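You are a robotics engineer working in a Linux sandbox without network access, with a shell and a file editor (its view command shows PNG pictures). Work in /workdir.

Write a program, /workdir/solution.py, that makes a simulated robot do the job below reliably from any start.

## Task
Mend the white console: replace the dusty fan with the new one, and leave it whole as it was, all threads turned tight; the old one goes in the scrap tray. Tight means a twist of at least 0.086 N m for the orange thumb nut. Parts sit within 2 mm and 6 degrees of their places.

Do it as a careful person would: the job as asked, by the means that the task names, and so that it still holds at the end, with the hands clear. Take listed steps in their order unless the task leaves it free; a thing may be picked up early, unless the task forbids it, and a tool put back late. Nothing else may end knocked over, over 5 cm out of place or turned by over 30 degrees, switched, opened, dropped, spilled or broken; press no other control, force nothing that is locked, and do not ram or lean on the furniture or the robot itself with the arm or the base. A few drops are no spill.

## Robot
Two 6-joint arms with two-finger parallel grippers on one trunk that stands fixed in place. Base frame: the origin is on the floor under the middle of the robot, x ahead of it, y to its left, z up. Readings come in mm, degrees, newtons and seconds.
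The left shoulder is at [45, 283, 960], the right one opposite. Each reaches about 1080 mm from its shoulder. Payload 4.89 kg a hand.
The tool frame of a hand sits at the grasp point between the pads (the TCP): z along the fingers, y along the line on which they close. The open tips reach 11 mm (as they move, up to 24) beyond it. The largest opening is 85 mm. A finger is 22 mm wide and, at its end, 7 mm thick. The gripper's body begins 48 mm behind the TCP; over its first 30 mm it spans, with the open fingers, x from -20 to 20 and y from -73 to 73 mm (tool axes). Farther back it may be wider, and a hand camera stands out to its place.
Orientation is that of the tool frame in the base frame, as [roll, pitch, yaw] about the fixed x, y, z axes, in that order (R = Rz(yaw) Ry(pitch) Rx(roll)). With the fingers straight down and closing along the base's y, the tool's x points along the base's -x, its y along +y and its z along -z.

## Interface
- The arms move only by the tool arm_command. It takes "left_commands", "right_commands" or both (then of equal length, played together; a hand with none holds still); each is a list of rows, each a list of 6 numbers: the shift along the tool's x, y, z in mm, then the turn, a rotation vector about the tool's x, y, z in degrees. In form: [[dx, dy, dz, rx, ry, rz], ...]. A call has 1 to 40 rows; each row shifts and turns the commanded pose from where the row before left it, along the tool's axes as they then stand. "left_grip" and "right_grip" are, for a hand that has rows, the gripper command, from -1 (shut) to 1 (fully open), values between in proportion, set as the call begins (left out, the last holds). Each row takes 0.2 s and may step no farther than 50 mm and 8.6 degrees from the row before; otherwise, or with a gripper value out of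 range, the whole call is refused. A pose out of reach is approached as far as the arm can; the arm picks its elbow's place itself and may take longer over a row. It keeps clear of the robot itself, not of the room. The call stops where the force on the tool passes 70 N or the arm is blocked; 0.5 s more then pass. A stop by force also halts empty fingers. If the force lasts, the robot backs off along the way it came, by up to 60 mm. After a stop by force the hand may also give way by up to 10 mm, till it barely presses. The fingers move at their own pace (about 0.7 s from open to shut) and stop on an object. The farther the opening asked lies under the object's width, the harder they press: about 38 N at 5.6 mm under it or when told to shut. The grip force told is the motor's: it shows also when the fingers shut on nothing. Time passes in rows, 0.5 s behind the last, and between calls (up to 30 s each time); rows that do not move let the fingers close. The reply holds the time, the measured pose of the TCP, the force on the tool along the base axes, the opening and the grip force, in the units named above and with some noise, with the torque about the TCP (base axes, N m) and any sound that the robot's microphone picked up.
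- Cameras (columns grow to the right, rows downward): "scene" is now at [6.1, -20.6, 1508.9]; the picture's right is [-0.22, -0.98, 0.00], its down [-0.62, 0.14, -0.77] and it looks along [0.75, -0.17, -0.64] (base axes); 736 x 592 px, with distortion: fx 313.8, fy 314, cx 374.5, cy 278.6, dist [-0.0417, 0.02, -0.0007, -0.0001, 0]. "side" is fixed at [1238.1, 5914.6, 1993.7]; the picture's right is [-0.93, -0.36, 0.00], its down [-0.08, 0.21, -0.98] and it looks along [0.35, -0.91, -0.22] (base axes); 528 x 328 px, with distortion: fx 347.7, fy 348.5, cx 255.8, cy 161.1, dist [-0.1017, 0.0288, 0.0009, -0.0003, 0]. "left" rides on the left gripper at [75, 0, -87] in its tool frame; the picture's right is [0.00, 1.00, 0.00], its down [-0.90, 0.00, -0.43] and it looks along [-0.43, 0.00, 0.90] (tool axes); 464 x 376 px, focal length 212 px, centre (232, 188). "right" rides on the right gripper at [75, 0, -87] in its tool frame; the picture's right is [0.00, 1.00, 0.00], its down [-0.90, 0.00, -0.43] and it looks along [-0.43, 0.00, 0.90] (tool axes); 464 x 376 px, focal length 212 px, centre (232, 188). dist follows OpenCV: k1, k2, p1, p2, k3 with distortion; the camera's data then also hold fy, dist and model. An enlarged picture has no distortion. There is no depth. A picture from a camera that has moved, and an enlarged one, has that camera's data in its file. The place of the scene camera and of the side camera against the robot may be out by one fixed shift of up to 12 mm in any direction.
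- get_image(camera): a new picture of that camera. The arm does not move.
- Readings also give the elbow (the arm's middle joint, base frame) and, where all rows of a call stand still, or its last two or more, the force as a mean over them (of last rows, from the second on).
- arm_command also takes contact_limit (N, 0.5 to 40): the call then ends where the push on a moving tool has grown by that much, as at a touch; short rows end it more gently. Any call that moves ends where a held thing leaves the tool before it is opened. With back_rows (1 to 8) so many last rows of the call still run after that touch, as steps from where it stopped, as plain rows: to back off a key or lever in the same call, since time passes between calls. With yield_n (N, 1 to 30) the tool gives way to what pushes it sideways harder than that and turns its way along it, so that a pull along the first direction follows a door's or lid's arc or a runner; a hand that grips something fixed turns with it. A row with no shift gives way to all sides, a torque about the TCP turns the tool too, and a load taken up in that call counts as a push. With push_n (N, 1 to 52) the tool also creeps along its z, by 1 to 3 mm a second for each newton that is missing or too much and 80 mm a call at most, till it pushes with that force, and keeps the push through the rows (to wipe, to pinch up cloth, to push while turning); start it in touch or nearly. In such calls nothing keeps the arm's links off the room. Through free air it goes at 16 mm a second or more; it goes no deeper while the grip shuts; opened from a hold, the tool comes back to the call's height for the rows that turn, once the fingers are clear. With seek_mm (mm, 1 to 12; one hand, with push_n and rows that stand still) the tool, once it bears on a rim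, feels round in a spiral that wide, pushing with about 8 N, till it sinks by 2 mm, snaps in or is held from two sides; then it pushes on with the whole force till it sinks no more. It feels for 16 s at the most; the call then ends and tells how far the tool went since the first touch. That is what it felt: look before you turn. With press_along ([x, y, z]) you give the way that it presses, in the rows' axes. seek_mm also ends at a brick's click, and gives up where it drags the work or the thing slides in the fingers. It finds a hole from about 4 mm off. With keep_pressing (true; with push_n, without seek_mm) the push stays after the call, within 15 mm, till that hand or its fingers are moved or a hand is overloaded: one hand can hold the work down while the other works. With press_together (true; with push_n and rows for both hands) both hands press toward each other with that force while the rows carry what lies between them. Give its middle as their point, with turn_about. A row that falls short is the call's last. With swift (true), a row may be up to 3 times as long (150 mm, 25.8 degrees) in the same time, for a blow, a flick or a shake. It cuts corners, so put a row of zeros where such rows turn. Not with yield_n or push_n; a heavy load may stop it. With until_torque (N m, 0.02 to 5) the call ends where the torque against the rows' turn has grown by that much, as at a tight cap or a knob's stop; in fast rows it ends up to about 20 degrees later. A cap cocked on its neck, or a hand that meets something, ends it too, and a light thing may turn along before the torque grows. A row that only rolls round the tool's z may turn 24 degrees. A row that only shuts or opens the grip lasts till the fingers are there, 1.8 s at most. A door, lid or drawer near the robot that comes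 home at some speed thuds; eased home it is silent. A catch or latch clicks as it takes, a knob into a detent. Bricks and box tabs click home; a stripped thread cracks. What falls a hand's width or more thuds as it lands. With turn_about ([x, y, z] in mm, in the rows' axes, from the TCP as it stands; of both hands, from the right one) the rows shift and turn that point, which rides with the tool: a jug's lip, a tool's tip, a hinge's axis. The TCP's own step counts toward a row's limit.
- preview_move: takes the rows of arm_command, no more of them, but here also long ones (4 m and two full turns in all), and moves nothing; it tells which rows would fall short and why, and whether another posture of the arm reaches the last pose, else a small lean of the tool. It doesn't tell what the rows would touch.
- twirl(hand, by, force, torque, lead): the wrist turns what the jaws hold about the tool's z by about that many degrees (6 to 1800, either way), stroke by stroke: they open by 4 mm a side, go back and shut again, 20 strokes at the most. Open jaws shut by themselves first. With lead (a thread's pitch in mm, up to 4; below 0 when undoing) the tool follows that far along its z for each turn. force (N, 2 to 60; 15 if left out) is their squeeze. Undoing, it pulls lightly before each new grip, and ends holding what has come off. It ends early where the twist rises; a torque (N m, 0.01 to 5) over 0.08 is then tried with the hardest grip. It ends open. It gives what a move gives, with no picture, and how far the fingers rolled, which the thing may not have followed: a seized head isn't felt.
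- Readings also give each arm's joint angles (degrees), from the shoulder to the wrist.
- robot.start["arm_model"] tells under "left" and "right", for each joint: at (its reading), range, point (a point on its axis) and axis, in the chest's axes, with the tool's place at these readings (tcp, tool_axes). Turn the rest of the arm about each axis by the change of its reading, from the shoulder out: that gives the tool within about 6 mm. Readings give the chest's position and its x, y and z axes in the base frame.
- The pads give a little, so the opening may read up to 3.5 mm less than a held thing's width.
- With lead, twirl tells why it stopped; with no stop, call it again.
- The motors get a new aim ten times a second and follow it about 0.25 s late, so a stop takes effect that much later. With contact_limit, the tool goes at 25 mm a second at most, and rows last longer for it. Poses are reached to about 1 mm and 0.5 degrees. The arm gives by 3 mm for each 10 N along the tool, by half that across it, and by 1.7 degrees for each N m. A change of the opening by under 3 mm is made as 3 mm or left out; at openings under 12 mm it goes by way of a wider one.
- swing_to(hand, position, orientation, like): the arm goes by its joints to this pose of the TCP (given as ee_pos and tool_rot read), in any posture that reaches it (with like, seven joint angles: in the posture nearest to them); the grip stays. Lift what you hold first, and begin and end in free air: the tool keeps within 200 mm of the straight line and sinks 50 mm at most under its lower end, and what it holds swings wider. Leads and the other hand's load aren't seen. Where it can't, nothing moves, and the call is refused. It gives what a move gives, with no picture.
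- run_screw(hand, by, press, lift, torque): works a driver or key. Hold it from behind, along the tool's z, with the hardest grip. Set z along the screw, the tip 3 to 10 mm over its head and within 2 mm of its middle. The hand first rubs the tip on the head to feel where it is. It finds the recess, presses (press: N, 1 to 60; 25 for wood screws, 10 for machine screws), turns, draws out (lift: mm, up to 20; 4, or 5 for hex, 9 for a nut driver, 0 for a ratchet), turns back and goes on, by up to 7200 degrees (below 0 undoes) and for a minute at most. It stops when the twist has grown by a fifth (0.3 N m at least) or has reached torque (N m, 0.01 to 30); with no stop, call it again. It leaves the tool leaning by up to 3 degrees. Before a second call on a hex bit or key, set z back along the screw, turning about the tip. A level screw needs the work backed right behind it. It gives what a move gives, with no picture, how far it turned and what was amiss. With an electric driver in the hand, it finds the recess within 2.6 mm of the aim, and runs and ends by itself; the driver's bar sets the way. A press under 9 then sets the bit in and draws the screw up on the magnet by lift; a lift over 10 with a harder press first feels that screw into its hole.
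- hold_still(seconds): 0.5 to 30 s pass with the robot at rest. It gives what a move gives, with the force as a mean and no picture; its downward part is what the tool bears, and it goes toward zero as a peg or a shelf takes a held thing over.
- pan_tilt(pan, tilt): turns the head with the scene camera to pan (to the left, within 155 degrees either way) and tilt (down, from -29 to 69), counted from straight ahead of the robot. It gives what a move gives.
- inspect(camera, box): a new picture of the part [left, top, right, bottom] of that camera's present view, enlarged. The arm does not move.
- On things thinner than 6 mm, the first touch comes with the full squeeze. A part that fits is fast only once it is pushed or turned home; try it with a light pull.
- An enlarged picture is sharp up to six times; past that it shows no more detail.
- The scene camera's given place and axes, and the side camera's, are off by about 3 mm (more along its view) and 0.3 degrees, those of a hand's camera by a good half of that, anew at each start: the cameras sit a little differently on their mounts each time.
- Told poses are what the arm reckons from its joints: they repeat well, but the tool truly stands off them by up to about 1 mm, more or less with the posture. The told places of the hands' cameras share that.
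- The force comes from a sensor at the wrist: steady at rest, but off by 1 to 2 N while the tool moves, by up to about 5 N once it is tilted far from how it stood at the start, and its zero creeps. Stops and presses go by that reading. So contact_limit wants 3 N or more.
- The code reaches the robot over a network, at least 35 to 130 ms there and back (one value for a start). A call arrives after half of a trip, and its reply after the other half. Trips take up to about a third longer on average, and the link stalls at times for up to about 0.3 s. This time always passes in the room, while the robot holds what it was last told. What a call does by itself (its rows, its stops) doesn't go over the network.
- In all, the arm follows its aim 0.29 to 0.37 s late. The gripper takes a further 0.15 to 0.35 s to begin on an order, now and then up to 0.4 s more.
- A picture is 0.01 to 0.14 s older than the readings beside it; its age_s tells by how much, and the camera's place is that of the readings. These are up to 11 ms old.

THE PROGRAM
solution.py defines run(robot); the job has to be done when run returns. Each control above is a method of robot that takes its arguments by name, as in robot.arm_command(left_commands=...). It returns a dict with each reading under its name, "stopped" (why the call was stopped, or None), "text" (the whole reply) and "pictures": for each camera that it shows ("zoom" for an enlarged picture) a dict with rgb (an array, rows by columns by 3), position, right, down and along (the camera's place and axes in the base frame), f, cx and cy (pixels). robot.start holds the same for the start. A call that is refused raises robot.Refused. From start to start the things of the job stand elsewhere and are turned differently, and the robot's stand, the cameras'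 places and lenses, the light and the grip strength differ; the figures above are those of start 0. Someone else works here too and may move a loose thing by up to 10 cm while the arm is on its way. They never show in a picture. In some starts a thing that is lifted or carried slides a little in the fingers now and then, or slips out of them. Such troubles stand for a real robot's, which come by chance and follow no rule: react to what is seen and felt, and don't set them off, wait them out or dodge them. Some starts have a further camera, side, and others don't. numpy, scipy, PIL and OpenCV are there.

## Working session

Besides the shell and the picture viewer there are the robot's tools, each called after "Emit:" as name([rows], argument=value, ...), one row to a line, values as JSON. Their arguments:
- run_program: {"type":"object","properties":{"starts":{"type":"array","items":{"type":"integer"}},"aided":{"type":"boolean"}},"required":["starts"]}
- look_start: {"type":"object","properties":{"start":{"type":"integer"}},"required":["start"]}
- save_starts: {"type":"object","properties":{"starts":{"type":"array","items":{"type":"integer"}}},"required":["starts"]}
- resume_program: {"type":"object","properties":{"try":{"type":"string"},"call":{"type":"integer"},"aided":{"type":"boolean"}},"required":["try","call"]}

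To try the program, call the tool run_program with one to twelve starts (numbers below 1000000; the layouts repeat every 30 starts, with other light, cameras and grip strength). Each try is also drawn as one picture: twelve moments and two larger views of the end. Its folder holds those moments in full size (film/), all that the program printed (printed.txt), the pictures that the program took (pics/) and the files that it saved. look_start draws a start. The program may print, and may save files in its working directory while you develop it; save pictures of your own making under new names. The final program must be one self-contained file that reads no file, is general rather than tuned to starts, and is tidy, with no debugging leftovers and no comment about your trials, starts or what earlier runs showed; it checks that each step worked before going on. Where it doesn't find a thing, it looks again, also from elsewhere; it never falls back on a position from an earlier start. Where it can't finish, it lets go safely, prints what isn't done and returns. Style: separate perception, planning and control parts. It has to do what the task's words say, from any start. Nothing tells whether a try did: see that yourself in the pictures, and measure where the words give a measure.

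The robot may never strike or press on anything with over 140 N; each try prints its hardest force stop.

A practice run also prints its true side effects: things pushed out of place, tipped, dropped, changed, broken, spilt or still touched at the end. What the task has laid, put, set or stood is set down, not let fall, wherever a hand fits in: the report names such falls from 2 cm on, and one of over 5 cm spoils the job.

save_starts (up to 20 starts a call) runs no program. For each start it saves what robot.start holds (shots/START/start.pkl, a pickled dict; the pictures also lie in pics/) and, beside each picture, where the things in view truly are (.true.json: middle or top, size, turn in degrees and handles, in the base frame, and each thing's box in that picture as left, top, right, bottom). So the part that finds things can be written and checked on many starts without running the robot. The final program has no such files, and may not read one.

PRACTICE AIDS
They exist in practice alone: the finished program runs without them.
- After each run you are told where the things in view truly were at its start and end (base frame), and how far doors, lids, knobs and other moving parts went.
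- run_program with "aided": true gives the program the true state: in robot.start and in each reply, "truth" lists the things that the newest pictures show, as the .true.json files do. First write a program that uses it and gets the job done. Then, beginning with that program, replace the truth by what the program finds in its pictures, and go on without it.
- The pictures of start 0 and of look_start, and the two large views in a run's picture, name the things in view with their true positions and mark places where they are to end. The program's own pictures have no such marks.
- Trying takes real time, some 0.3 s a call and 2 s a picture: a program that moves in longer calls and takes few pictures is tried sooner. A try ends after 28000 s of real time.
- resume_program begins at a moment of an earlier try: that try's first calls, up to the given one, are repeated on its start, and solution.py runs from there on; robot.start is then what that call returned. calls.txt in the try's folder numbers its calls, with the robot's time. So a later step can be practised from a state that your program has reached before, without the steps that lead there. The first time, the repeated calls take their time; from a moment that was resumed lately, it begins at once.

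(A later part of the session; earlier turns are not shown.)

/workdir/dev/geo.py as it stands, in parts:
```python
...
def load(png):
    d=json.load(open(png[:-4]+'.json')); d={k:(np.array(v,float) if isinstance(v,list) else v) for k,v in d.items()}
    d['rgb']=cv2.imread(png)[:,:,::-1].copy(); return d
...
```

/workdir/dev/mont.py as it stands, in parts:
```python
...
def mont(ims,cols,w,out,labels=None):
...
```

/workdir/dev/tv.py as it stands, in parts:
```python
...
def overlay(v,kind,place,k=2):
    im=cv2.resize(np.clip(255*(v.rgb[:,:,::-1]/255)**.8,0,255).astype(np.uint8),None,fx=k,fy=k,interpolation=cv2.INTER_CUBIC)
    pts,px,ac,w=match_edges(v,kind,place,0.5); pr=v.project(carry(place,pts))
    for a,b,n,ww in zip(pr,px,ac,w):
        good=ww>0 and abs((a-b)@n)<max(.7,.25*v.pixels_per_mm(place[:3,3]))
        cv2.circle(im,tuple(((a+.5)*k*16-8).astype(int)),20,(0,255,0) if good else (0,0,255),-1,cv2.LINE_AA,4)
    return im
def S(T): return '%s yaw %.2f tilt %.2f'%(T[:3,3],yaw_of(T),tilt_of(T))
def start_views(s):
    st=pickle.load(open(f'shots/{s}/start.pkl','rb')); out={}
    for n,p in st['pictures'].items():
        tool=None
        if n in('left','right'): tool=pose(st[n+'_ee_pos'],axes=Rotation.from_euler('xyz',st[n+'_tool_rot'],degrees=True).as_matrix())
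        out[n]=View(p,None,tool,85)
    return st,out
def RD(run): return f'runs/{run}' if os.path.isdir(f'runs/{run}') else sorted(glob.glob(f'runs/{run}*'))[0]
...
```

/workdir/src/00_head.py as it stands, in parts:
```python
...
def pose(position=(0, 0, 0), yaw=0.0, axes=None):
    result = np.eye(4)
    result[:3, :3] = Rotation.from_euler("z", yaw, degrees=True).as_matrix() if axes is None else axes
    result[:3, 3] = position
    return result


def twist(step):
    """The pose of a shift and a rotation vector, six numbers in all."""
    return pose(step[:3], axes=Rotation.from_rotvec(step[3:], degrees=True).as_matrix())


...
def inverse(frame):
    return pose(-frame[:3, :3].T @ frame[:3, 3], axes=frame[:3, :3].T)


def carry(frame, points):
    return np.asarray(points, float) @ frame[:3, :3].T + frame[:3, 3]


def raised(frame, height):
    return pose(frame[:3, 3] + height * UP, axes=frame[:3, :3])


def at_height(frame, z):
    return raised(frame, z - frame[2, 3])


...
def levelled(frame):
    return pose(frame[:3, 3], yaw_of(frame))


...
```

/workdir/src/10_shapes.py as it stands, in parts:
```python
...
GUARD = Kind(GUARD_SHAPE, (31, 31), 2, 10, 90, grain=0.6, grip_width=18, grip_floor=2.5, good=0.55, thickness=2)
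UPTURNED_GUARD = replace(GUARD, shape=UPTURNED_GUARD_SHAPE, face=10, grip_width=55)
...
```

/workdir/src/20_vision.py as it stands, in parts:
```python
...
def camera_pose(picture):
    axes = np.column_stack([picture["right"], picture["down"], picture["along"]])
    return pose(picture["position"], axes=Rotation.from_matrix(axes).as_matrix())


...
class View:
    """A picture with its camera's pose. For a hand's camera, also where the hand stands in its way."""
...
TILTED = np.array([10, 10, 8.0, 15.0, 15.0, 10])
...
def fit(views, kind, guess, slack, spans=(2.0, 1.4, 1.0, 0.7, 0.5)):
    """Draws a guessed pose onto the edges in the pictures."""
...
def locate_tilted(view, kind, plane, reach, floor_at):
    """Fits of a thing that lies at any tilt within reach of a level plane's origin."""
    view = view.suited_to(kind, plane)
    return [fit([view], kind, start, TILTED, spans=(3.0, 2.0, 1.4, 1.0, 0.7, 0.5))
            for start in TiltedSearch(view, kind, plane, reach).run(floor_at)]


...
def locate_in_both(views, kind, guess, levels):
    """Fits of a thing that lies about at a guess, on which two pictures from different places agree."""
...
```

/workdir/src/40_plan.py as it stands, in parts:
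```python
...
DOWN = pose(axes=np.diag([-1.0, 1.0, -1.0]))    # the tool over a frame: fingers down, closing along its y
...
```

Emit:
run_program(starts=[90,91,92,93,94,95,96,97,98,99,100,101], aided=false)

```text
start 90: the program ran to its end; ended at 769 s after 394 calls; force stops 0; side effects: none; picture: runs/058_start90/film.png
truly, at the start (base frame, mm): new fan middle [489.0, -18.0, 757.0], turned -169.0 degrees; fan hatch middle [711.0, -110.0, 821.0], turned -45.0 degrees; scrap top [626.0, 110.0, 754.0], turned -45.0 degrees; scrap tray middle [626.0, 110.0, 762.0], turned -45.0 degrees; yellow small plug middle [534.0, 252.0, 749.0], turned 135.0 degrees; blue flat plug middle [512.0, 285.0, 749.0], turned 135.0 degrees; purple small plug middle [478.0, 304.0, 749.0], turned 135.0 degrees; red flat plug middle [457.0, 337.0, 749.0], turned 135.0 degrees; yellow lead middle [633.0, 352.0, 747.0]; white console middle [711.0, -110.0, 784.0], turned -45.0 degrees; green small plug middle [423.0, 357.0, 749.0], turned 135.0 degrees; blue lead middle [614.0, 386.0, 747.0]; purple lead middle [578.0, 404.0, 747.0]; console work board middle [732.0, -88.0, 749.0], turned -45.0 degrees; lead mat middle [582.0, 408.0, 742.0], turned -45.0 degrees; red lead middle [559.0, 438.0, 747.0]
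truly, at the end (base frame, mm): new fan middle [711.0, -109.0, 783.0], turned -135.0 degrees; fan hatch middle [711.0, -110.0, 821.0], turned -45.0 degrees; dusty fan middle [626.0, 111.0, 761.0], turned -45.0 degrees; scrap top [626.0, 110.0, 754.0], turned -45.0 degrees; white console middle [711.0, -110.0, 784.0], turned -45.0 degrees; console work board middle [732.0, -88.0, 749.0], turned -45.0 degrees; scrap tray middle [626.0, 110.0, 762.0], turned -45.0 degrees; console leaflet middle [942.0, 198.0, 873.0], turned -48.0 degrees
The second nut is tight: it holds a twist of 0.13 N m.
The first nut is tight: it holds a twist of 0.16 N m.
The new fan is in, the console is closed, and the dusty fan lies in the scrap tray.

start 91: the program ran to its end; ended at 758 s after 374 calls; force stops 0; side effects: none; picture: runs/058_start91/film.png
truly, at the start (base frame, mm): new fan middle [520.0, 100.0, 757.0], turned -12.0 degrees; fan hatch middle [781.0, -39.0, 821.0], turned -45.0 degrees; scrap top [697.0, 180.0, 754.0], turned -45.0 degrees; yellow small plug middle [604.0, 323.0, 749.0], turned 135.0 degrees; scrap tray middle [697.0, 180.0, 762.0], turned -45.0 degrees; blue flat plug middle [583.0, 355.0, 749.0], turned 135.0 degrees; purple small plug middle [549.0, 375.0, 749.0], turned 135.0 degrees; red flat plug middle [528.0, 408.0, 749.0], turned 135.0 degrees; green small plug middle [494.0, 428.0, 749.0], turned 135.0 degrees; yellow lead middle [704.0, 423.0, 747.0]; white console middle [781.0, -39.0, 784.0], turned -45.0 degrees; blue lead middle [684.0, 457.0, 747.0]; purple lead middle [648.0, 474.0, 747.0]; lead mat middle [653.0, 479.0, 742.0], turned -45.0 degrees
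truly, at the end (base frame, mm): new fan middle [781.0, -39.0, 783.0], turned -45.0 degrees; fan hatch middle [781.0, -39.0, 821.0], turned -45.0 degrees; dusty fan middle [696.0, 181.0, 761.0], turned -45.0 degrees; scrap top [697.0, 180.0, 754.0], turned -45.0 degrees; white console middle [781.0, -39.0, 784.0], turned -45.0 degrees; console work board middle [803.0, -18.0, 749.0], turned -45.0 degrees; scrap tray middle [697.0, 180.0, 762.0], turned -45.0 degrees; console leaflet middle [1046.0, 231.0, 873.0], turned -29.0 degrees
The second nut is tight: it holds a twist of 0.12 N m.
The first nut is tight: it holds a twist of 0.12 N m.
The new fan is in, the console is closed, and the dusty fan lies in the scrap tray.

start 92: the program ran to its end; ended at 789 s after 377 calls; force stops 0; side effects: none; picture: runs/058_start92/film.png
truly, at the start (base frame, mm): new fan middle [522.0, 91.0, 757.0], turned -133.0 degrees; fan hatch middle [781.0, -39.0, 821.0], turned -45.0 degrees; scrap top [697.0, 180.0, 754.0], turned -45.0 degrees; yellow small plug middle [604.0, 323.0, 749.0], turned 135.0 degrees; blue flat plug middle [583.0, 355.0, 749.0], turned 135.0 degrees; yellow lead middle [704.0, 423.0, 747.0]; blue lead middle [684.0, 457.0, 747.0]; purple small plug middle [549.0, 375.0, 749.0], turned 135.0 degrees; purple lead middle [648.0, 474.0, 747.0]; lead mat middle [653.0, 479.0, 742.0], turned -45.0 degrees; red flat plug middle [528.0, 408.0, 749.0], turned 135.0 degrees; scrap tray middle [697.0, 180.0, 762.0], turned -45.0 degrees; red lead middle [629.0, 509.0, 747.0]; green small plug middle [494.0, 428.0, 749.0], turned 135.0 degrees; green lead middle [594.0, 528.0, 747.0]; yellow flat plug middle [806.0, 524.0,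 749.0], turned -45.0 degrees
truly, at the end (base frame, mm): new fan middle [781.0, -39.0, 783.0], turned -135.0 degrees; fan hatch middle [781.0, -39.0, 821.0], turned -45.0 degrees; dusty fan middle [695.0, 181.0, 761.0], turned -45.0 degrees; scrap top [696.0, 180.0, 754.0], turned -45.0 degrees; white console middle [781.0, -39.0, 784.0], turned -45.0 degrees; console work board middle [803.0, -18.0, 749.0], turned -45.0 degrees; scrap tray middle [696.0, 180.0, 762.0], turned -45.0 degrees; console leaflet middle [1039.0, 165.0, 873.0], turned -43.0 degrees
The second nut is tight: it holds a twist of 0.13 N m.
The first nut is tight: it holds a twist of 0.16 N m.
The new fan is in, the console is closed, and the dusty fan lies in the scrap tray.

start 93: the program ran to its end; ended at 842 s after 431 calls; force stops 0; side effects: none; picture: runs/058_start93/film.png
truly, at the start (base frame, mm): new fan middle [555.0, -146.0, 755.0], turned 99.0 degrees; fan hatch middle [781.0, -180.0, 821.0], turned -45.0 degrees; scrap top [697.0, 39.0, 754.0], turned -45.0 degrees; yellow small plug middle [604.0, 182.0, 749.0], turned 135.0 degrees; blue flat plug middle [583.0, 214.0, 749.0], turned 135.0 degrees; purple small plug middle [549.0, 233.0, 749.0], turned 135.0 degrees; red flat plug middle [528.0, 266.0, 749.0], turned 135.0 degrees; green small plug middle [494.0, 286.0, 749.0], turned 135.0 degrees; scrap tray middle [697.0, 39.0, 762.0], turned -45.0 degrees; yellow lead middle [704.0, 281.0, 747.0]; purple lead middle [648.0, 333.0, 747.0]; blue lead middle [684.0, 315.0, 747.0]; lead mat middle [653.0, 337.0, 742.0], turned -45.0 degrees; red lead middle [629.0, 368.0, 747.0]; green lead middle [594.0, 386.0, 747.0]; white console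 middle [781.0, -180.0, 784.0], turned -45.0 degrees
truly, at the end (base frame, mm): new fan middle [781.0, -181.0, 783.0], turned 135.0 degrees; fan hatch middle [781.0, -181.0, 821.0], turned -45.0 degrees; dusty fan middle [695.0, 40.0, 761.0], turned 45.0 degrees; scrap top [697.0, 39.0, 754.0], turned -45.0 degrees; white console middle [781.0, -181.0, 784.0], turned -45.0 degrees; console work board middle [803.0, -159.0, 749.0], turned -45.0 degrees; scrap tray middle [697.0, 39.0, 762.0], turned -45.0 degrees; console leaflet middle [1069.0, 42.0, 873.0], turned -35.0 degrees
Setback: the guard slipped out of the fingers.
The second nut is tight: it holds a twist of 0.22 N m.
The first nut is tight: it holds a twist of 0.12 N m.
Setback: the dust filter slipped out of the fingers.
The new fan is in, the console is closed, and the dusty fan lies in the scrap tray.

start 94: the program ran to its end; ended at 610 s after 338 calls; force stops 0; side effects: none; picture: runs/058_start94/film.png
truly, at the start (base frame, mm): new fan middle [613.0, 47.0, 757.0], turned 82.0 degrees; fan hatch middle [852.0, -110.0, 821.0], turned -45.0 degrees; scrap top [767.0, 110.0, 754.0], turned -45.0 degrees; yellow small plug middle [675.0, 252.0, 749.0], turned 135.0 degrees; blue flat plug middle [654.0, 285.0, 749.0], turned 135.0 degrees; purple small plug middle [619.0, 304.0, 749.0], turned 135.0 degrees; red flat plug middle [599.0, 337.0, 749.0], turned 135.0 degrees; scrap tray middle [767.0, 110.0, 762.0], turned -45.0 degrees; green small plug middle [565.0, 357.0, 749.0], turned 135.0 degrees; yellow lead middle [775.0, 352.0, 747.0]; purple lead middle [719.0, 404.0, 747.0]; blue lead middle [755.0, 386.0, 747.0]; lead mat middle [723.0, 408.0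, 742.0], turned -45.0 degrees; red lead middle [700.0, 438.0, 747.0]; green lead middle [665.0, 457.0, 747.0]; white console middle [852.0, -110.0, 784.0], turned -45.0 degrees
truly, at the end (base frame, mm): new fan middle [852.0, -109.0, 783.0], turned 45.0 degrees; fan guard middle [714.0, -22.0, 760.0], turned 127.0 degrees; dust filter middle [567.0, 199.0, 747.0], turned -45.0 degrees; orange thumb nut middle [949.0, -302.0, 755.0], turned -68.0 degrees; orange thumb nut middle [662.0, 128.0, 755.0], turned -69.0 degrees; fan hatch middle [467.0, 105.0, 749.0], turned -45.0 degrees; dusty fan middle [767.0, 111.0, 761.0], turned -45.0 degrees; scrap top [767.0, 110.0, 754.0], turned -45.0 degrees; white console middle [852.0, -110.0, 784.0], turned -45.0 degrees; scrap tray middle [767.0, 110.0, 762.0], turned -45.0 degrees; console work board middle [873.0, -88.0, 749.0], turned -45.0 degrees; yellow small plug middle [675.0, 252.0, 749.0], turned 135.0 degrees; blue flat plug middle [654.0, 285.0, 749.0], turned 135.0 degrees; purple small plug middle [619.0, 304.0, 749.0], turned 135.0 degrees
Setback: the guard slipped out of the fingers.
Setback: the guard slipped out of the fingers.
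Setback: the fingers did not get hold of the guard.
Setback: the fingers did not get hold of the guard.
Setback: the fingers did not get hold of the guard.
Setback: the fingers did not get hold of the guard.
Setback: the fingers did not get hold of the guard.
Setback: the fingers did not get hold of the guard.
Setback: the fingers did not get hold of the guard.
Stopped: the fingers did not get hold of the guard. Not done: fit the guard; fit the second nut; fit the first nut; fit the dust filter; fit the hatch; check the work.

start 95: the program ran to its end; ended at 793 s after 394 calls; force stops 0; side effects: none; picture: runs/058_start95/film.png
truly, at the start (base frame, mm): new fan middle [354.0, -213.0, 757.0], turned -120.0 degrees; fan hatch middle [425.0, -480.0, 821.0], turned -90.0 degrees; scrap top [520.0, -265.0, 754.0], turned -90.0 degrees; yellow small plug middle [556.0, -99.0, 749.0], turned 90.0 degrees; blue flat plug middle [564.0, -61.0, 749.0], turned 90.0 degrees; purple small plug middle [553.0, -23.0, 749.0], turned 90.0 degrees; red flat plug middle [561.0, 15.0, 749.0], turned 90.0 degrees; green small plug middle [552.0, 53.0, 749.0], turned 90.0 degrees; scrap tray middle [520.0, -265.0, 762.0], turned -90.0 degrees; white console middle [425.0, -480.0, 784.0], turned -90.0 degrees; yellow lead middle [697.0, -99.0, 747.0]; purple lead middle [694.0, -23.0, 747.0]; blue lead middle [707.0, -61.0, 747.0]; lead mat middle [700.0, -23.0, 742.0], turned -90.0 degrees; red lead middle [705.0, 15.0, 747.0]; console work board middle [455.0, -480.0, 749.0], turned -90.0 degrees
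truly, at the end (base frame, mm): new fan middle [425.0, -480.0, 783.0], turned -90.0 degrees; fan hatch middle [425.0, -480.0, 821.0], turned -90.0 degrees; dusty fan middle [520.0, -263.0, 761.0], turned 0.0 degrees; scrap top [520.0, -265.0, 754.0], turned -90.0 degrees; white console middle [425.0, -480.0, 784.0], turned -90.0 degrees; console work board middle [455.0, -480.0, 749.0], turned -90.0 degrees; scrap tray middle [520.0, -265.0, 762.0], turned -90.0 degrees; console leaflet middle [782.0, -436.0, 873.0], turned -96.0 degrees
The second nut is tight: it holds a twist of 0.14 N m.
The first nut is tight: it holds a twist of 0.14 N m.
The new fan is in, the console is closed, and the dusty fan lies in the scrap tray.

start 96: the program ran to its end; ended at 812 s after 396 calls; force stops 0; side effects: none; picture: runs/058_start96/film.png
truly, at the start (base frame, mm): new fan middle [506.0, 42.0, 757.0], turned 168.0 degrees; fan hatch middle [711.0, -39.0, 821.0], turned -45.0 degrees; scrap top [626.0, 180.0, 754.0], turned -45.0 degrees; scrap tray middle [626.0, 180.0, 762.0], turned -45.0 degrees; yellow small plug middle [534.0, 323.0, 749.0], turned 135.0 degrees; blue flat plug middle [512.0, 355.0, 749.0], turned 135.0 degrees; white console middle [711.0, -39.0, 784.0], turned -45.0 degrees; purple small plug middle [478.0, 375.0, 749.0], turned 135.0 degrees; yellow lead middle [633.0, 423.0, 747.0]; red flat plug middle [457.0, 408.0, 749.0], turned 135.0 degrees; blue lead middle [614.0, 457.0, 747.0]; console leaflet middle [900.0, 237.0, 873.0], turned -51.0 degrees; purple lead middle [578.0, 474.0, 747.0]; green small plug middle [423.0, 428.0, 749.0], turned 135.0 degrees; console work board middle [732.0, -18.0, 749.0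], turned -45.0 degrees; lead mat middle [582.0, 479.0, 742.0], turned -45.0 degrees
truly, at the end (base frame, mm): new fan middle [711.0, -39.0, 783.0], turned 135.0 degrees; fan hatch middle [711.0, -39.0, 821.0], turned -45.0 degrees; dusty fan middle [626.0, 181.0, 761.0], turned -45.0 degrees; scrap top [626.0, 180.0, 754.0], turned -45.0 degrees; white console middle [711.0, -39.0, 784.0], turned -45.0 degrees; console work board middle [732.0, -18.0, 749.0], turned -45.0 degrees; scrap tray middle [626.0, 180.0, 762.0], turned -45.0 degrees; console leaflet middle [900.0, 237.0, 873.0], turned -51.0 degrees; green lead middle [523.0, 528.0, 747.0]
The second nut is tight: it holds a twist of 0.12 N m.
Setback: the fingers did not get hold of the first nut.
The first nut is tight: it holds a twist of 0.12 N m.
The new fan is in, the console is closed, and the dusty fan lies in the scrap tray.

start 97: the program ran to its end; ended at 832 s after 411 calls; force stops 0; side effects: none; picture: runs/058_start97/film.png
truly, at the start (base frame, mm): new fan middle [548.0, 128.0, 757.0], turned 46.0 degrees; fan hatch middle [817.0, -4.0, 821.0], turned -45.0 degrees; scrap top [732.0, 216.0, 754.0], turned -45.0 degrees; white console middle [817.0, -4.0, 784.0], turned -45.0 degrees; yellow small plug middle [640.0, 358.0, 749.0], turned 135.0 degrees; blue flat plug middle [618.0, 391.0, 749.0], turned 135.0 degrees; purple small plug middle [584.0, 410.0, 749.0], turned 135.0 degrees; console work board middle [838.0, 18.0, 749.0], turned -45.0 degrees; scrap tray middle [732.0, 216.0, 762.0], turned -45.0 degrees; red flat plug middle [563.0, 443.0, 749.0], turned 135.0 degrees; green small plug middle [529.0, 463.0, 749.0], turned 135.0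 degrees
truly, at the end (base frame, mm): new fan middle [817.0, -4.0, 783.0], turned 45.0 degrees; fan hatch middle [817.0, -4.0, 821.0], turned -45.0 degrees; dusty fan middle [722.0, 208.0, 761.0], turned 45.0 degrees; scrap top [732.0, 216.0, 754.0], turned -45.0 degrees; white console middle [817.0, -4.0, 784.0], turned -45.0 degrees; console work board middle [838.0, 18.0, 749.0], turned -45.0 degrees; scrap tray middle [732.0, 216.0, 762.0], turned -45.0 degrees; console leaflet middle [1012.0, 252.0, 873.0], turned -40.0 degrees
Setback: the hatch slipped out of the fingers.
Setback: the guard slipped out of the fingers.
The second nut is tight: it holds a twist of 0.12 N m.
The first nut is tight: it holds a twist of 0.14 N m.
The new fan is in, the console is closed, and the dusty fan lies in the scrap tray.

start 98: the program ran to its end; ended at 763 s after 375 calls; force stops 0; side effects: none; picture: runs/058_start98/film.png
truly, at the start (base frame, mm): new fan middle [636.0, -23.0, 757.0], turned -161.0 degrees; fan hatch middle [852.0, -110.0, 821.0], turned -45.0 degrees; scrap top [708.0, 88.0, 754.0], turned 164.0 degrees; scrap tray middle [708.0, 88.0, 762.0], turned 164.0 degrees; yellow small plug middle [675.0, 252.0, 749.0], turned 135.0 degrees; purple small plug middle [619.0, 304.0, 749.0], turned 135.0 degrees; blue flat plug middle [654.0, 285.0, 749.0], turned 135.0 degrees; red flat plug middle [599.0, 337.0, 749.0], turned 135.0 degrees; green small plug middle [565.0, 357.0, 749.0], turned 135.0 degrees
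truly, at the end (base frame, mm): new fan middle [852.0, -110.0, 783.0], turned -134.0 degrees; fan hatch middle [852.0, -110.0, 821.0], turned -45.0 degrees; dusty fan middle [707.0, 89.0, 761.0], turned -105.0 degrees; scrap top [708.0, 88.0, 754.0], turned 164.0 degrees; white console middle [852.0, -110.0, 784.0], turned -45.0 degrees; console work board middle [873.0, -88.0, 749.0], turned -45.0 degrees; scrap tray middle [708.0, 88.0, 762.0], turned 164.0 degrees; console leaflet middle [1047.0, 156.0, 873.0], turned -49.0 degrees
The second nut is tight: it holds a twist of 0.13 N m.
The first nut is tight: it holds a twist of 0.12 N m.
The new fan is in, the console is closed, and the dusty fan lies in the scrap tray.

start 99: the program ran to its end; ended at 766 s after 384 calls; force stops 0; side effects: none; picture: runs/058_start99/film.png
truly, at the start (base frame, mm): new fan middle [514.0, 4.0, 757.0], turned 22.0 degrees; fan hatch middle [746.0, -74.0, 821.0], turned -45.0 degrees; scrap top [661.0, 145.0, 754.0], turned -45.0 degrees; yellow small plug middle [569.0, 288.0, 749.0], turned 135.0 degrees; blue flat plug middle [548.0, 320.0, 749.0], turned 135.0 degrees; purple small plug middle [513.0, 339.0, 749.0], turned 135.0 degrees; red flat plug middle [493.0, 372.0, 749.0], turned 135.0 degrees; green small plug middle [459.0, 392.0, 749.0], turned 135.0 degrees; scrap tray middle [661.0, 145.0, 762.0], turned -45.0 degrees; white console middle [746.0, -74.0, 784.0], turned -45.0 degrees; yellow lead middle [669.0, 387.0, 747.0]; purple lead middle [613.0, 439.0, 747.0]; blue lead middle [649.0, 421.0, 747.0]; lead mat middle [617.0, 443.0, 742.0], turned -45.0 degrees; red lead middle [594.0, 474.0, 747.0]; green lead middle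 [559.0, 492.0, 747.0]
truly, at the end (base frame, mm): new fan middle [746.0, -74.0, 783.0], turned 45.0 degrees; fan hatch middle [746.0, -74.0, 821.0], turned -45.0 degrees; dusty fan middle [660.0, 145.0, 761.0], turned -45.0 degrees; scrap top [661.0, 145.0, 754.0], turned -45.0 degrees; white console middle [746.0, -74.0, 784.0], turned -45.0 degrees; console work board middle [767.0, -53.0, 749.0], turned -45.0 degrees; scrap tray middle [661.0, 145.0, 762.0], turned -45.0 degrees; console leaflet middle [1022.0, 161.0, 873.0], turned -59.0 degrees
The second nut is tight: it holds a twist of 0.17 N m.
The first nut is tight: it holds a twist of 0.15 N m.
The new fan is in, the console is closed, and the dusty fan lies in the scrap tray.

start 100: the program ran to its end; ended at 737 s after 379 calls; force stops 0; side effects: none; picture: runs/058_start100/film.png
truly, at the start (base frame, mm): new fan middle [509.0, 61.0, 757.0], turned 16.0 degrees; fan hatch middle [746.0, -4.0, 821.0], turned -45.0 degrees; scrap top [661.0, 216.0, 754.0], turned -45.0 degrees; scrap tray middle [661.0, 216.0, 762.0], turned -45.0 degrees; yellow small plug middle [569.0, 358.0, 749.0], turned 135.0 degrees; white console middle [746.0, -4.0, 784.0], turned -45.0 degrees; blue flat plug middle [548.0, 391.0, 749.0], turned 135.0 degrees; purple small plug middle [513.0, 410.0, 749.0], turned 135.0 degrees; red flat plug middle [493.0, 443.0, 749.0], turned 135.0 degrees; console work board middle [767.0, 18.0, 749.0], turned -45.0 degrees; green small plug middle [459.0, 463.0, 749.0], turned 135.0 degrees; yellow lead middle [669.0, 458.0, 747.0]
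truly, at the end (base frame, mm): new fan middle [747.0, -4.0, 783.0], turned 45.0 degrees; fan hatch middle [746.0, -4.0, 821.0], turned -45.0 degrees; dusty fan middle [660.0, 216.0, 761.0], turned -45.0 degrees; scrap top [661.0, 216.0, 754.0], turned -45.0 degrees; white console middle [746.0, -4.0, 784.0], turned -45.0 degrees; console work board middle [767.0, 18.0, 749.0], turned -45.0 degrees; scrap tray middle [661.0, 216.0, 762.0], turned -45.0 degrees; console leaflet middle [977.0, 276.0, 873.0], turned -54.0 degrees; green lead middle [559.0, 563.0, 747.0]; green small plug middle [459.0, 463.0, 749.0], turned 135.0 degrees
The second nut is tight: it holds a twist of 0.12 N m.
The first nut is tight: it holds a twist of 0.13 N m.
The new fan is in, the console is closed, and the dusty fan lies in the scrap tray.

start 101: the program ran to its end; ended at 820 s after 422 calls; force stops 0; side effects: none; picture: runs/058_start101/film.png
truly, at the start (base frame, mm): new fan middle [550.0, 141.0, 757.0], turned -13.0 degrees; fan hatch middle [746.0, 67.0, 821.0], turned -45.0 degrees; scrap top [661.0, 286.0, 754.0], turned -45.0 degrees; yellow small plug middle [569.0, 429.0, 749.0], turned 135.0 degrees; white console middle [746.0, 67.0, 784.0], turned -45.0 degrees; scrap tray middle [661.0, 286.0, 762.0], turned -45.0 degrees; blue flat plug middle [548.0, 461.0, 749.0], turned 135.0 degrees; purple small plug middle [513.0, 481.0, 749.0], turned 135.0 degrees; red flat plug middle [493.0, 514.0, 749.0], turned 135.0 degrees; yellow lead middle [669.0, 529.0, 747.0]; blue lead middle [649.0, 563.0, 747.0]; green small plug middle [459.0, 534.0, 749.0], turned 135.0 degrees; console work board middle [767.0, 88.0, 749.0], turned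 -45.0 degrees; purple lead middle [613.0, 580.0, 747.0]; lead mat middle [617.0, 585.0, 742.0], turned -45.0 degrees; red lead middle [594.0, 615.0, 747.0]
truly, at the end (base frame, mm): new fan middle [745.0, 67.0, 783.0], turned -45.0 degrees; fan hatch middle [746.0, 67.0, 821.0], turned -45.0 degrees; dusty fan middle [651.0, 279.0, 761.0], turned 45.0 degrees; scrap top [661.0, 286.0, 754.0], turned -45.0 degrees; white console middle [746.0, 67.0, 784.0], turned -45.0 degrees; console work board middle [767.0, 88.0, 749.0], turned -45.0 degrees; scrap tray middle [661.0, 286.0, 762.0], turned -45.0 degrees; green small plug middle [459.0, 534.0, 749.0], turned 135.0 degrees; console leaflet middle [925.0, 408.0, 873.0], turned -36.0 degrees; red flat plug middle [493.0, 514.0, 749.0], turned 135.0 degrees; green lead middle [559.0, 634.0, 747.0]; purple small plug middle [513.0, 481.0, 749.0], turned 135.0 degrees; red lead middle [594.0, 615.0, 747.0]
Setback: the dust filter slipped out of the fingers.
The second nut is tight: it holds a twist of 0.13 N m.
Setback: the fingers did not get hold of the first nut.
The first nut is tight: it holds a twist of 0.13 N m.
The new fan is in, the console is closed, and the dusty fan lies in the scrap tray.
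```

```bash
cd /workdir; ls runs/058_start94 runs/058_start94/film; ls runs/058_start94/pics | grep png | tail -50 | paste - - - - - -; cat runs/058_start94/calls.txt | sed -n '195,340p' | awk '{printf "%s:%s:%s ", $1,$2,substr($4,1,3)}'
```

```text
runs/058_start94:
calls.txt
film
film.png
pics
printed.txt
solution.py

runs/058_start94/film:
00_0s.png
01_25s.png
02_51s.png
03_88s.png
04_117s.png
05_150s.png
06_189s.png
07_241s.png
08_299s.png
09_417s.png
10_519s.png
11_610s.png
020_right.png	023_right.png	025_right.png	028_right.png	030_right.png	033_right.png
035_right.png	046_zoom.png	055_right.png	067_zoom.png	076_right.png	077_zoom.png
121_right.png	122_zoom.png	161_right.png	162_zoom.png	172_zoom.png	180_right.png
181_zoom.png	191_zoom.png	193_zoom.png	194_zoom.png	201_zoom.png	203_zoom.png
206_zoom.png	208_zoom.png	210_zoom.png	212_zoom.png	222_right.png	223_zoom.png
232_right.png	233_zoom.png	235_zoom.png	237_zoom.png	248_right.png	250_zoom.png
252_zoom.png	263_zoom.png	275_zoom.png	291_right.png	294_zoom.png	296_zoom.png
310_zoom.png	322_zoom.png	330_zoom.png	339_zoom.png	347_zoom.png	355_zoom.png
364_zoom.png	372_zoom.png				
195:375.6:ins 196:377.3:arm 197:377.4:ins 198:378.8:arm 199:378.8:ins 200:383.9:arm 201:388.6:arm 202:390.2:arm 203:391.4:arm 204:392.8:arm 205:394.7:arm 206:395.8:arm 207:397.3:arm 208:398.9:arm 209:398.9:get 210:405.2:arm 211:405.2:ins 212:406.7:arm 213:406.7:ins 214:412.0:arm 215:416.8:arm 216:418.4:arm 217:419.7:arm 218:421.5:arm 219:423.3:arm 220:424.5:arm 221:426.8:arm 222:428.4:arm 223:428.4:ins 224:430.7:arm 225:433.9:arm 226:436.3:arm 227:438.8:arm 228:440.0:arm 229:441.2:arm 230:442.4:arm 231:443.7:arm 232:445.9:arm 233:446.9:arm 234:447.0:ins 235:448.5:arm 236:449.8:arm 237:451.4:arm 238:452.6:arm 239:453.9:arm 240:454.9:arm 241:455.9:arm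 242:458.3:arm 243:461.6:arm 244:463.4:arm 245:465.6:arm 246:466.8:arm 247:468.2:arm 248:469.9:arm 249:469.9:get 250:478.0:arm 251:480.3:arm 252:480.3:ins 253:481.8:arm 254:481.8:ins 255:486.5:arm 256:491.5:arm 257:492.8:arm 258:494.1:arm 259:495.3:arm 260:498.3:arm 261:499.6:arm 262:501.6:arm 263:503.4:arm 264:504.6:arm 265:507.2:arm 266:509.1:arm 267:509.1:ins 268:511.4:arm 269:514.6:arm 270:517.1:arm 271:519.5:arm 272:520.9:arm 273:522.4:arm 274:523.6:arm 275:524.8:arm 276:527.1:arm 277:528.7:arm 278:528.7:ins 279:530.9:arm 280:531.9:arm 281:533.5:arm 282:534.8:arm 283:536.0:arm 284:537.4:arm 285:539.2:arm 286:539.3:ins 287:540.8:arm 288:541.9:arm 289:543.5:arm 290:544.7:arm 291:546.1:arm 292:547.6:arm 293:549.4:arm 294:549.4:ins 295:551.6:arm 296:552.6:arm 297:554.2:arm 298:555.4:arm 299:556.7:arm 300:558.1:arm 301:559.9:arm 302:560.0:ins 303:561.6:arm 304:562.8:arm 305:564.5:arm 306:565.7:arm 307:567.1:arm 308:568.4:arm 309:570.2:arm 310:570.2:ins 311:571.8:arm 312:572.8:arm 313:574.4:arm 314:575.5:arm 315:576.7:arm 316:578.1:arm 317:579.9:arm 318:580.0:ins 319:582.1:arm 320:583.1:arm 321:584.8:arm 322:586.0:arm 323:587.2:arm 324:588.7:arm 325:590.5:arm 326:590.5:ins 327:592.1:arm 328:593.3:arm 329:594.9:arm 330:596.2:arm 331:598.0:arm 332:599.6:arm 333:600.9:arm 334:601.9:arm 335:604.5:arm 336:607.7:arm 337:608.9:arm 338:610.1:arm 
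```

View /workdir/runs/058_start94/film.png

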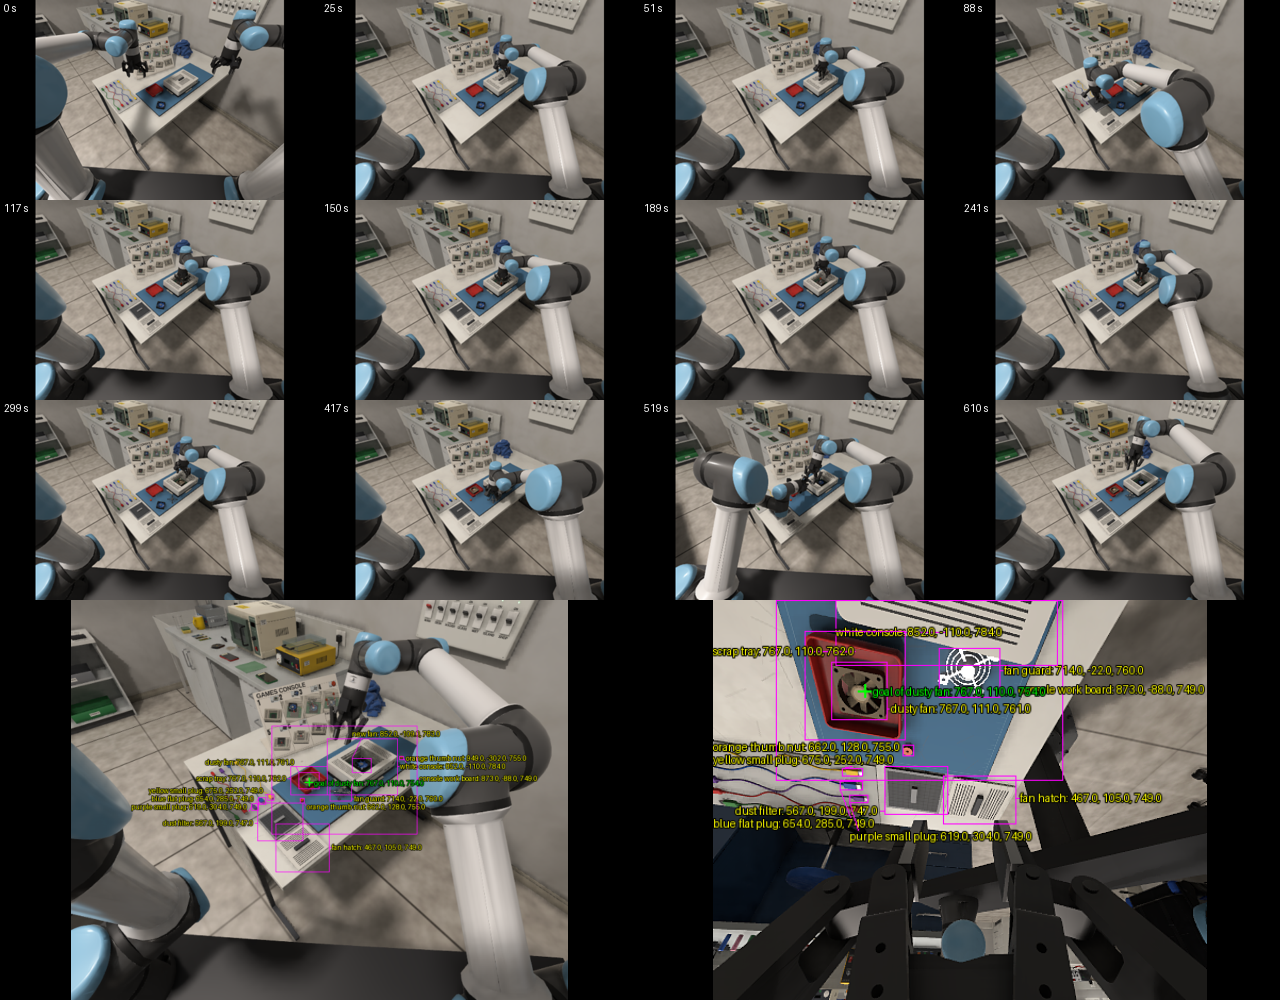

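```bash
cd /workdir; python3 - <<'EOF'
exec(open('dev/tv.py').read())
d='runs/058_start94/pics/'
fs=['232_right','235_zoom','237_zoom','248_right','250_zoom','252_zoom','263_zoom','275_zoom','291_right','294_zoom','296_zoom','310_zoom','322_zoom','330_zoom','339_zoom','372_zoom']
mont([cv2.imread(d+f+'.png') for f in fs],4,400,'dev/t.png',fs)
EOF
cat runs/058_start94/pics/322_zoom.json
```

```text
{"position": [833.3, -89.5, 1045.7], "right": [-0.5476, -0.8368, -0.0025], "down": [-0.5477, 0.3562, 0.7571], "along": [-0.6326, 0.4159, -0.6534], "f": 893.2, "cx": 232.0, "cy": 270.3, "age_s": 0.03}
```

View /workdir/dev/t.png

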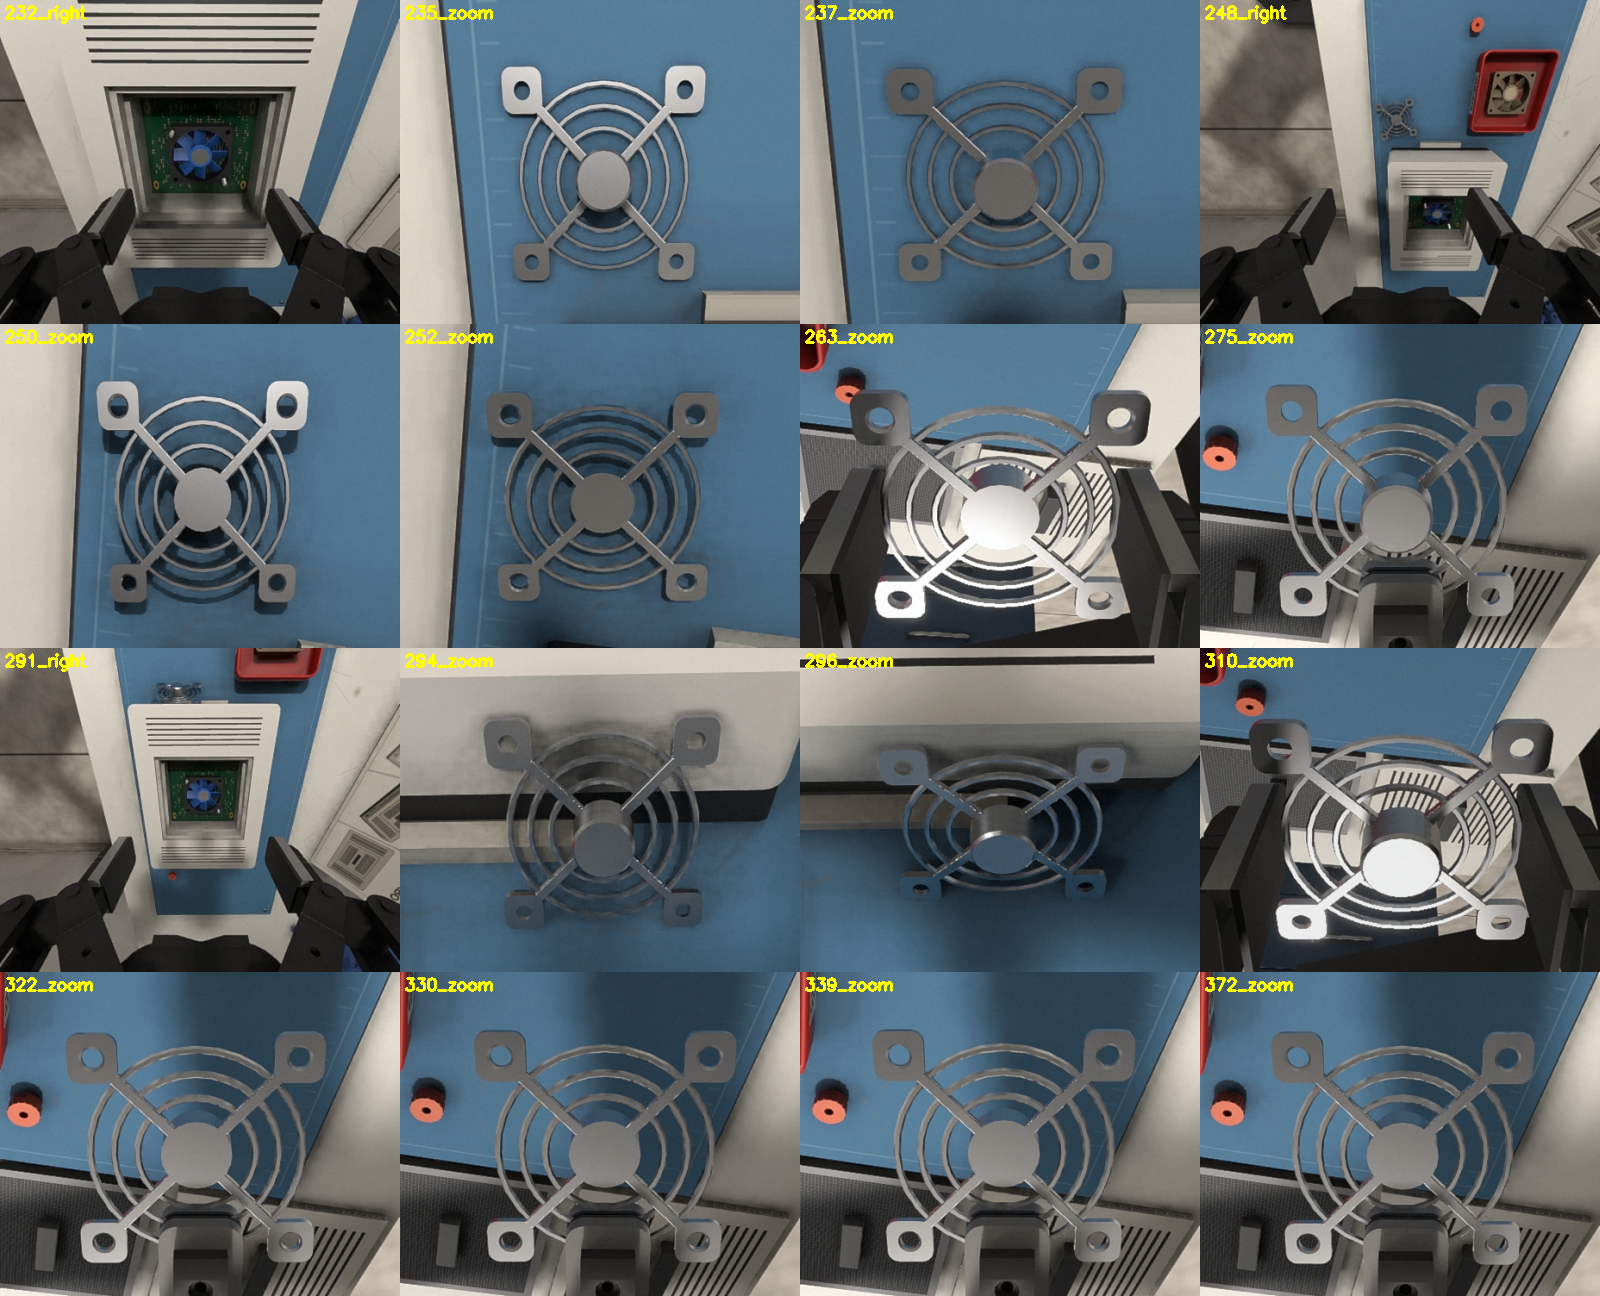

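```bash
cd /workdir; cat > dev/t15.py <<'EOF'
exec(open('dev/tv.py').read())
import json
_st,_=start_views(0)
MOUNT=inverse(pose(_st['right_ee_pos'],axes=Rotation.from_euler('xyz',_st['right_tool_rot'],degrees=True).as_matrix()))@camera_pose(_st['pictures']['right'])
def PV(run,tag,w=85,err=np.eye(4)):
    d=RD(run)+'/pics/'+tag; p=json.load(open(d+'.json')); p['rgb']=cv2.imread(d+'.png')[:,:,::-1]
    c=camera_pose(p); return View(p,c@err,c@inverse(MOUNT),w)
if __name__=='__main__':
    run='058_start94'; err=twist(np.r_[0,0,2,0,0,0])
    vs=[PV(run,t,85,err) for t in ('294_zoom','296_zoom')]
    # guess from the tool
    ims=[];L=[]
    pl=at_height(levelled(vs[1].tool@DOWN),788); print(S(pl))
    v=PV(run,'291_right',85,err)
    fs=sorted(locate_tilted(v,GUARD,at_height(levelled(v.tool),788),120,lambda p:(740,758)),key=lambda f:-f.merit)
    for f in fs[:3]: print('coarse',S(f.place),f.merit)
    g=fs[0].place
    for k in (GUARD,UPTURNED_GUARD):
        fs=sorted(locate_in_both(vs,k,raised(g,GUARD.face-k.face),818+np.array([-78,-68,-64,-27,-17,0.])),key=lambda f:-f.merit)
        for f in fs[:2]: print(k.face,S(f.place),f.merit, carry(f.place,k.corners)[:,2].min())
        for v in vs:
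            ims.append(overlay(v,k,fs[0].place)); L.append('%d %.2f'%(k.face,fit([v],k,fs[0].place,TILTED).merit))
    mont(ims,2,700,'dev/t.png',L)
EOF
python3 dev/t15.py
```

```text
[677.37  17.93 788.  ] yaw 134.45 tilt 0.00
coarse [724.06 -30.8  757.9 ] yaw -133.34 tilt 57.89 0.6833852876513068
coarse [727.34 -31.54 775.68] yaw -135.79 tilt 59.45 0.6825778795287355
coarse [733.67 -27.34 783.62] yaw -134.53 tilt 60.49 0.5301692187492939
2 [729.25 -34.7  778.3 ] yaw -134.93 tilt 60.62 0.7893519098183495 751.2699524038746
2 [729.1  -34.65 778.25] yaw -131.96 tilt 57.28 0.43611411802994754 751.2149900067957
10 [735.14 -40.88 746.35] yaw -137.42 tilt 5.00 0.2489311374775697 742.6406064742841
10 [732.34 -36.62 759.33] yaw -121.11 tilt 54.78 0.24041464984131275 730.073428686878
```

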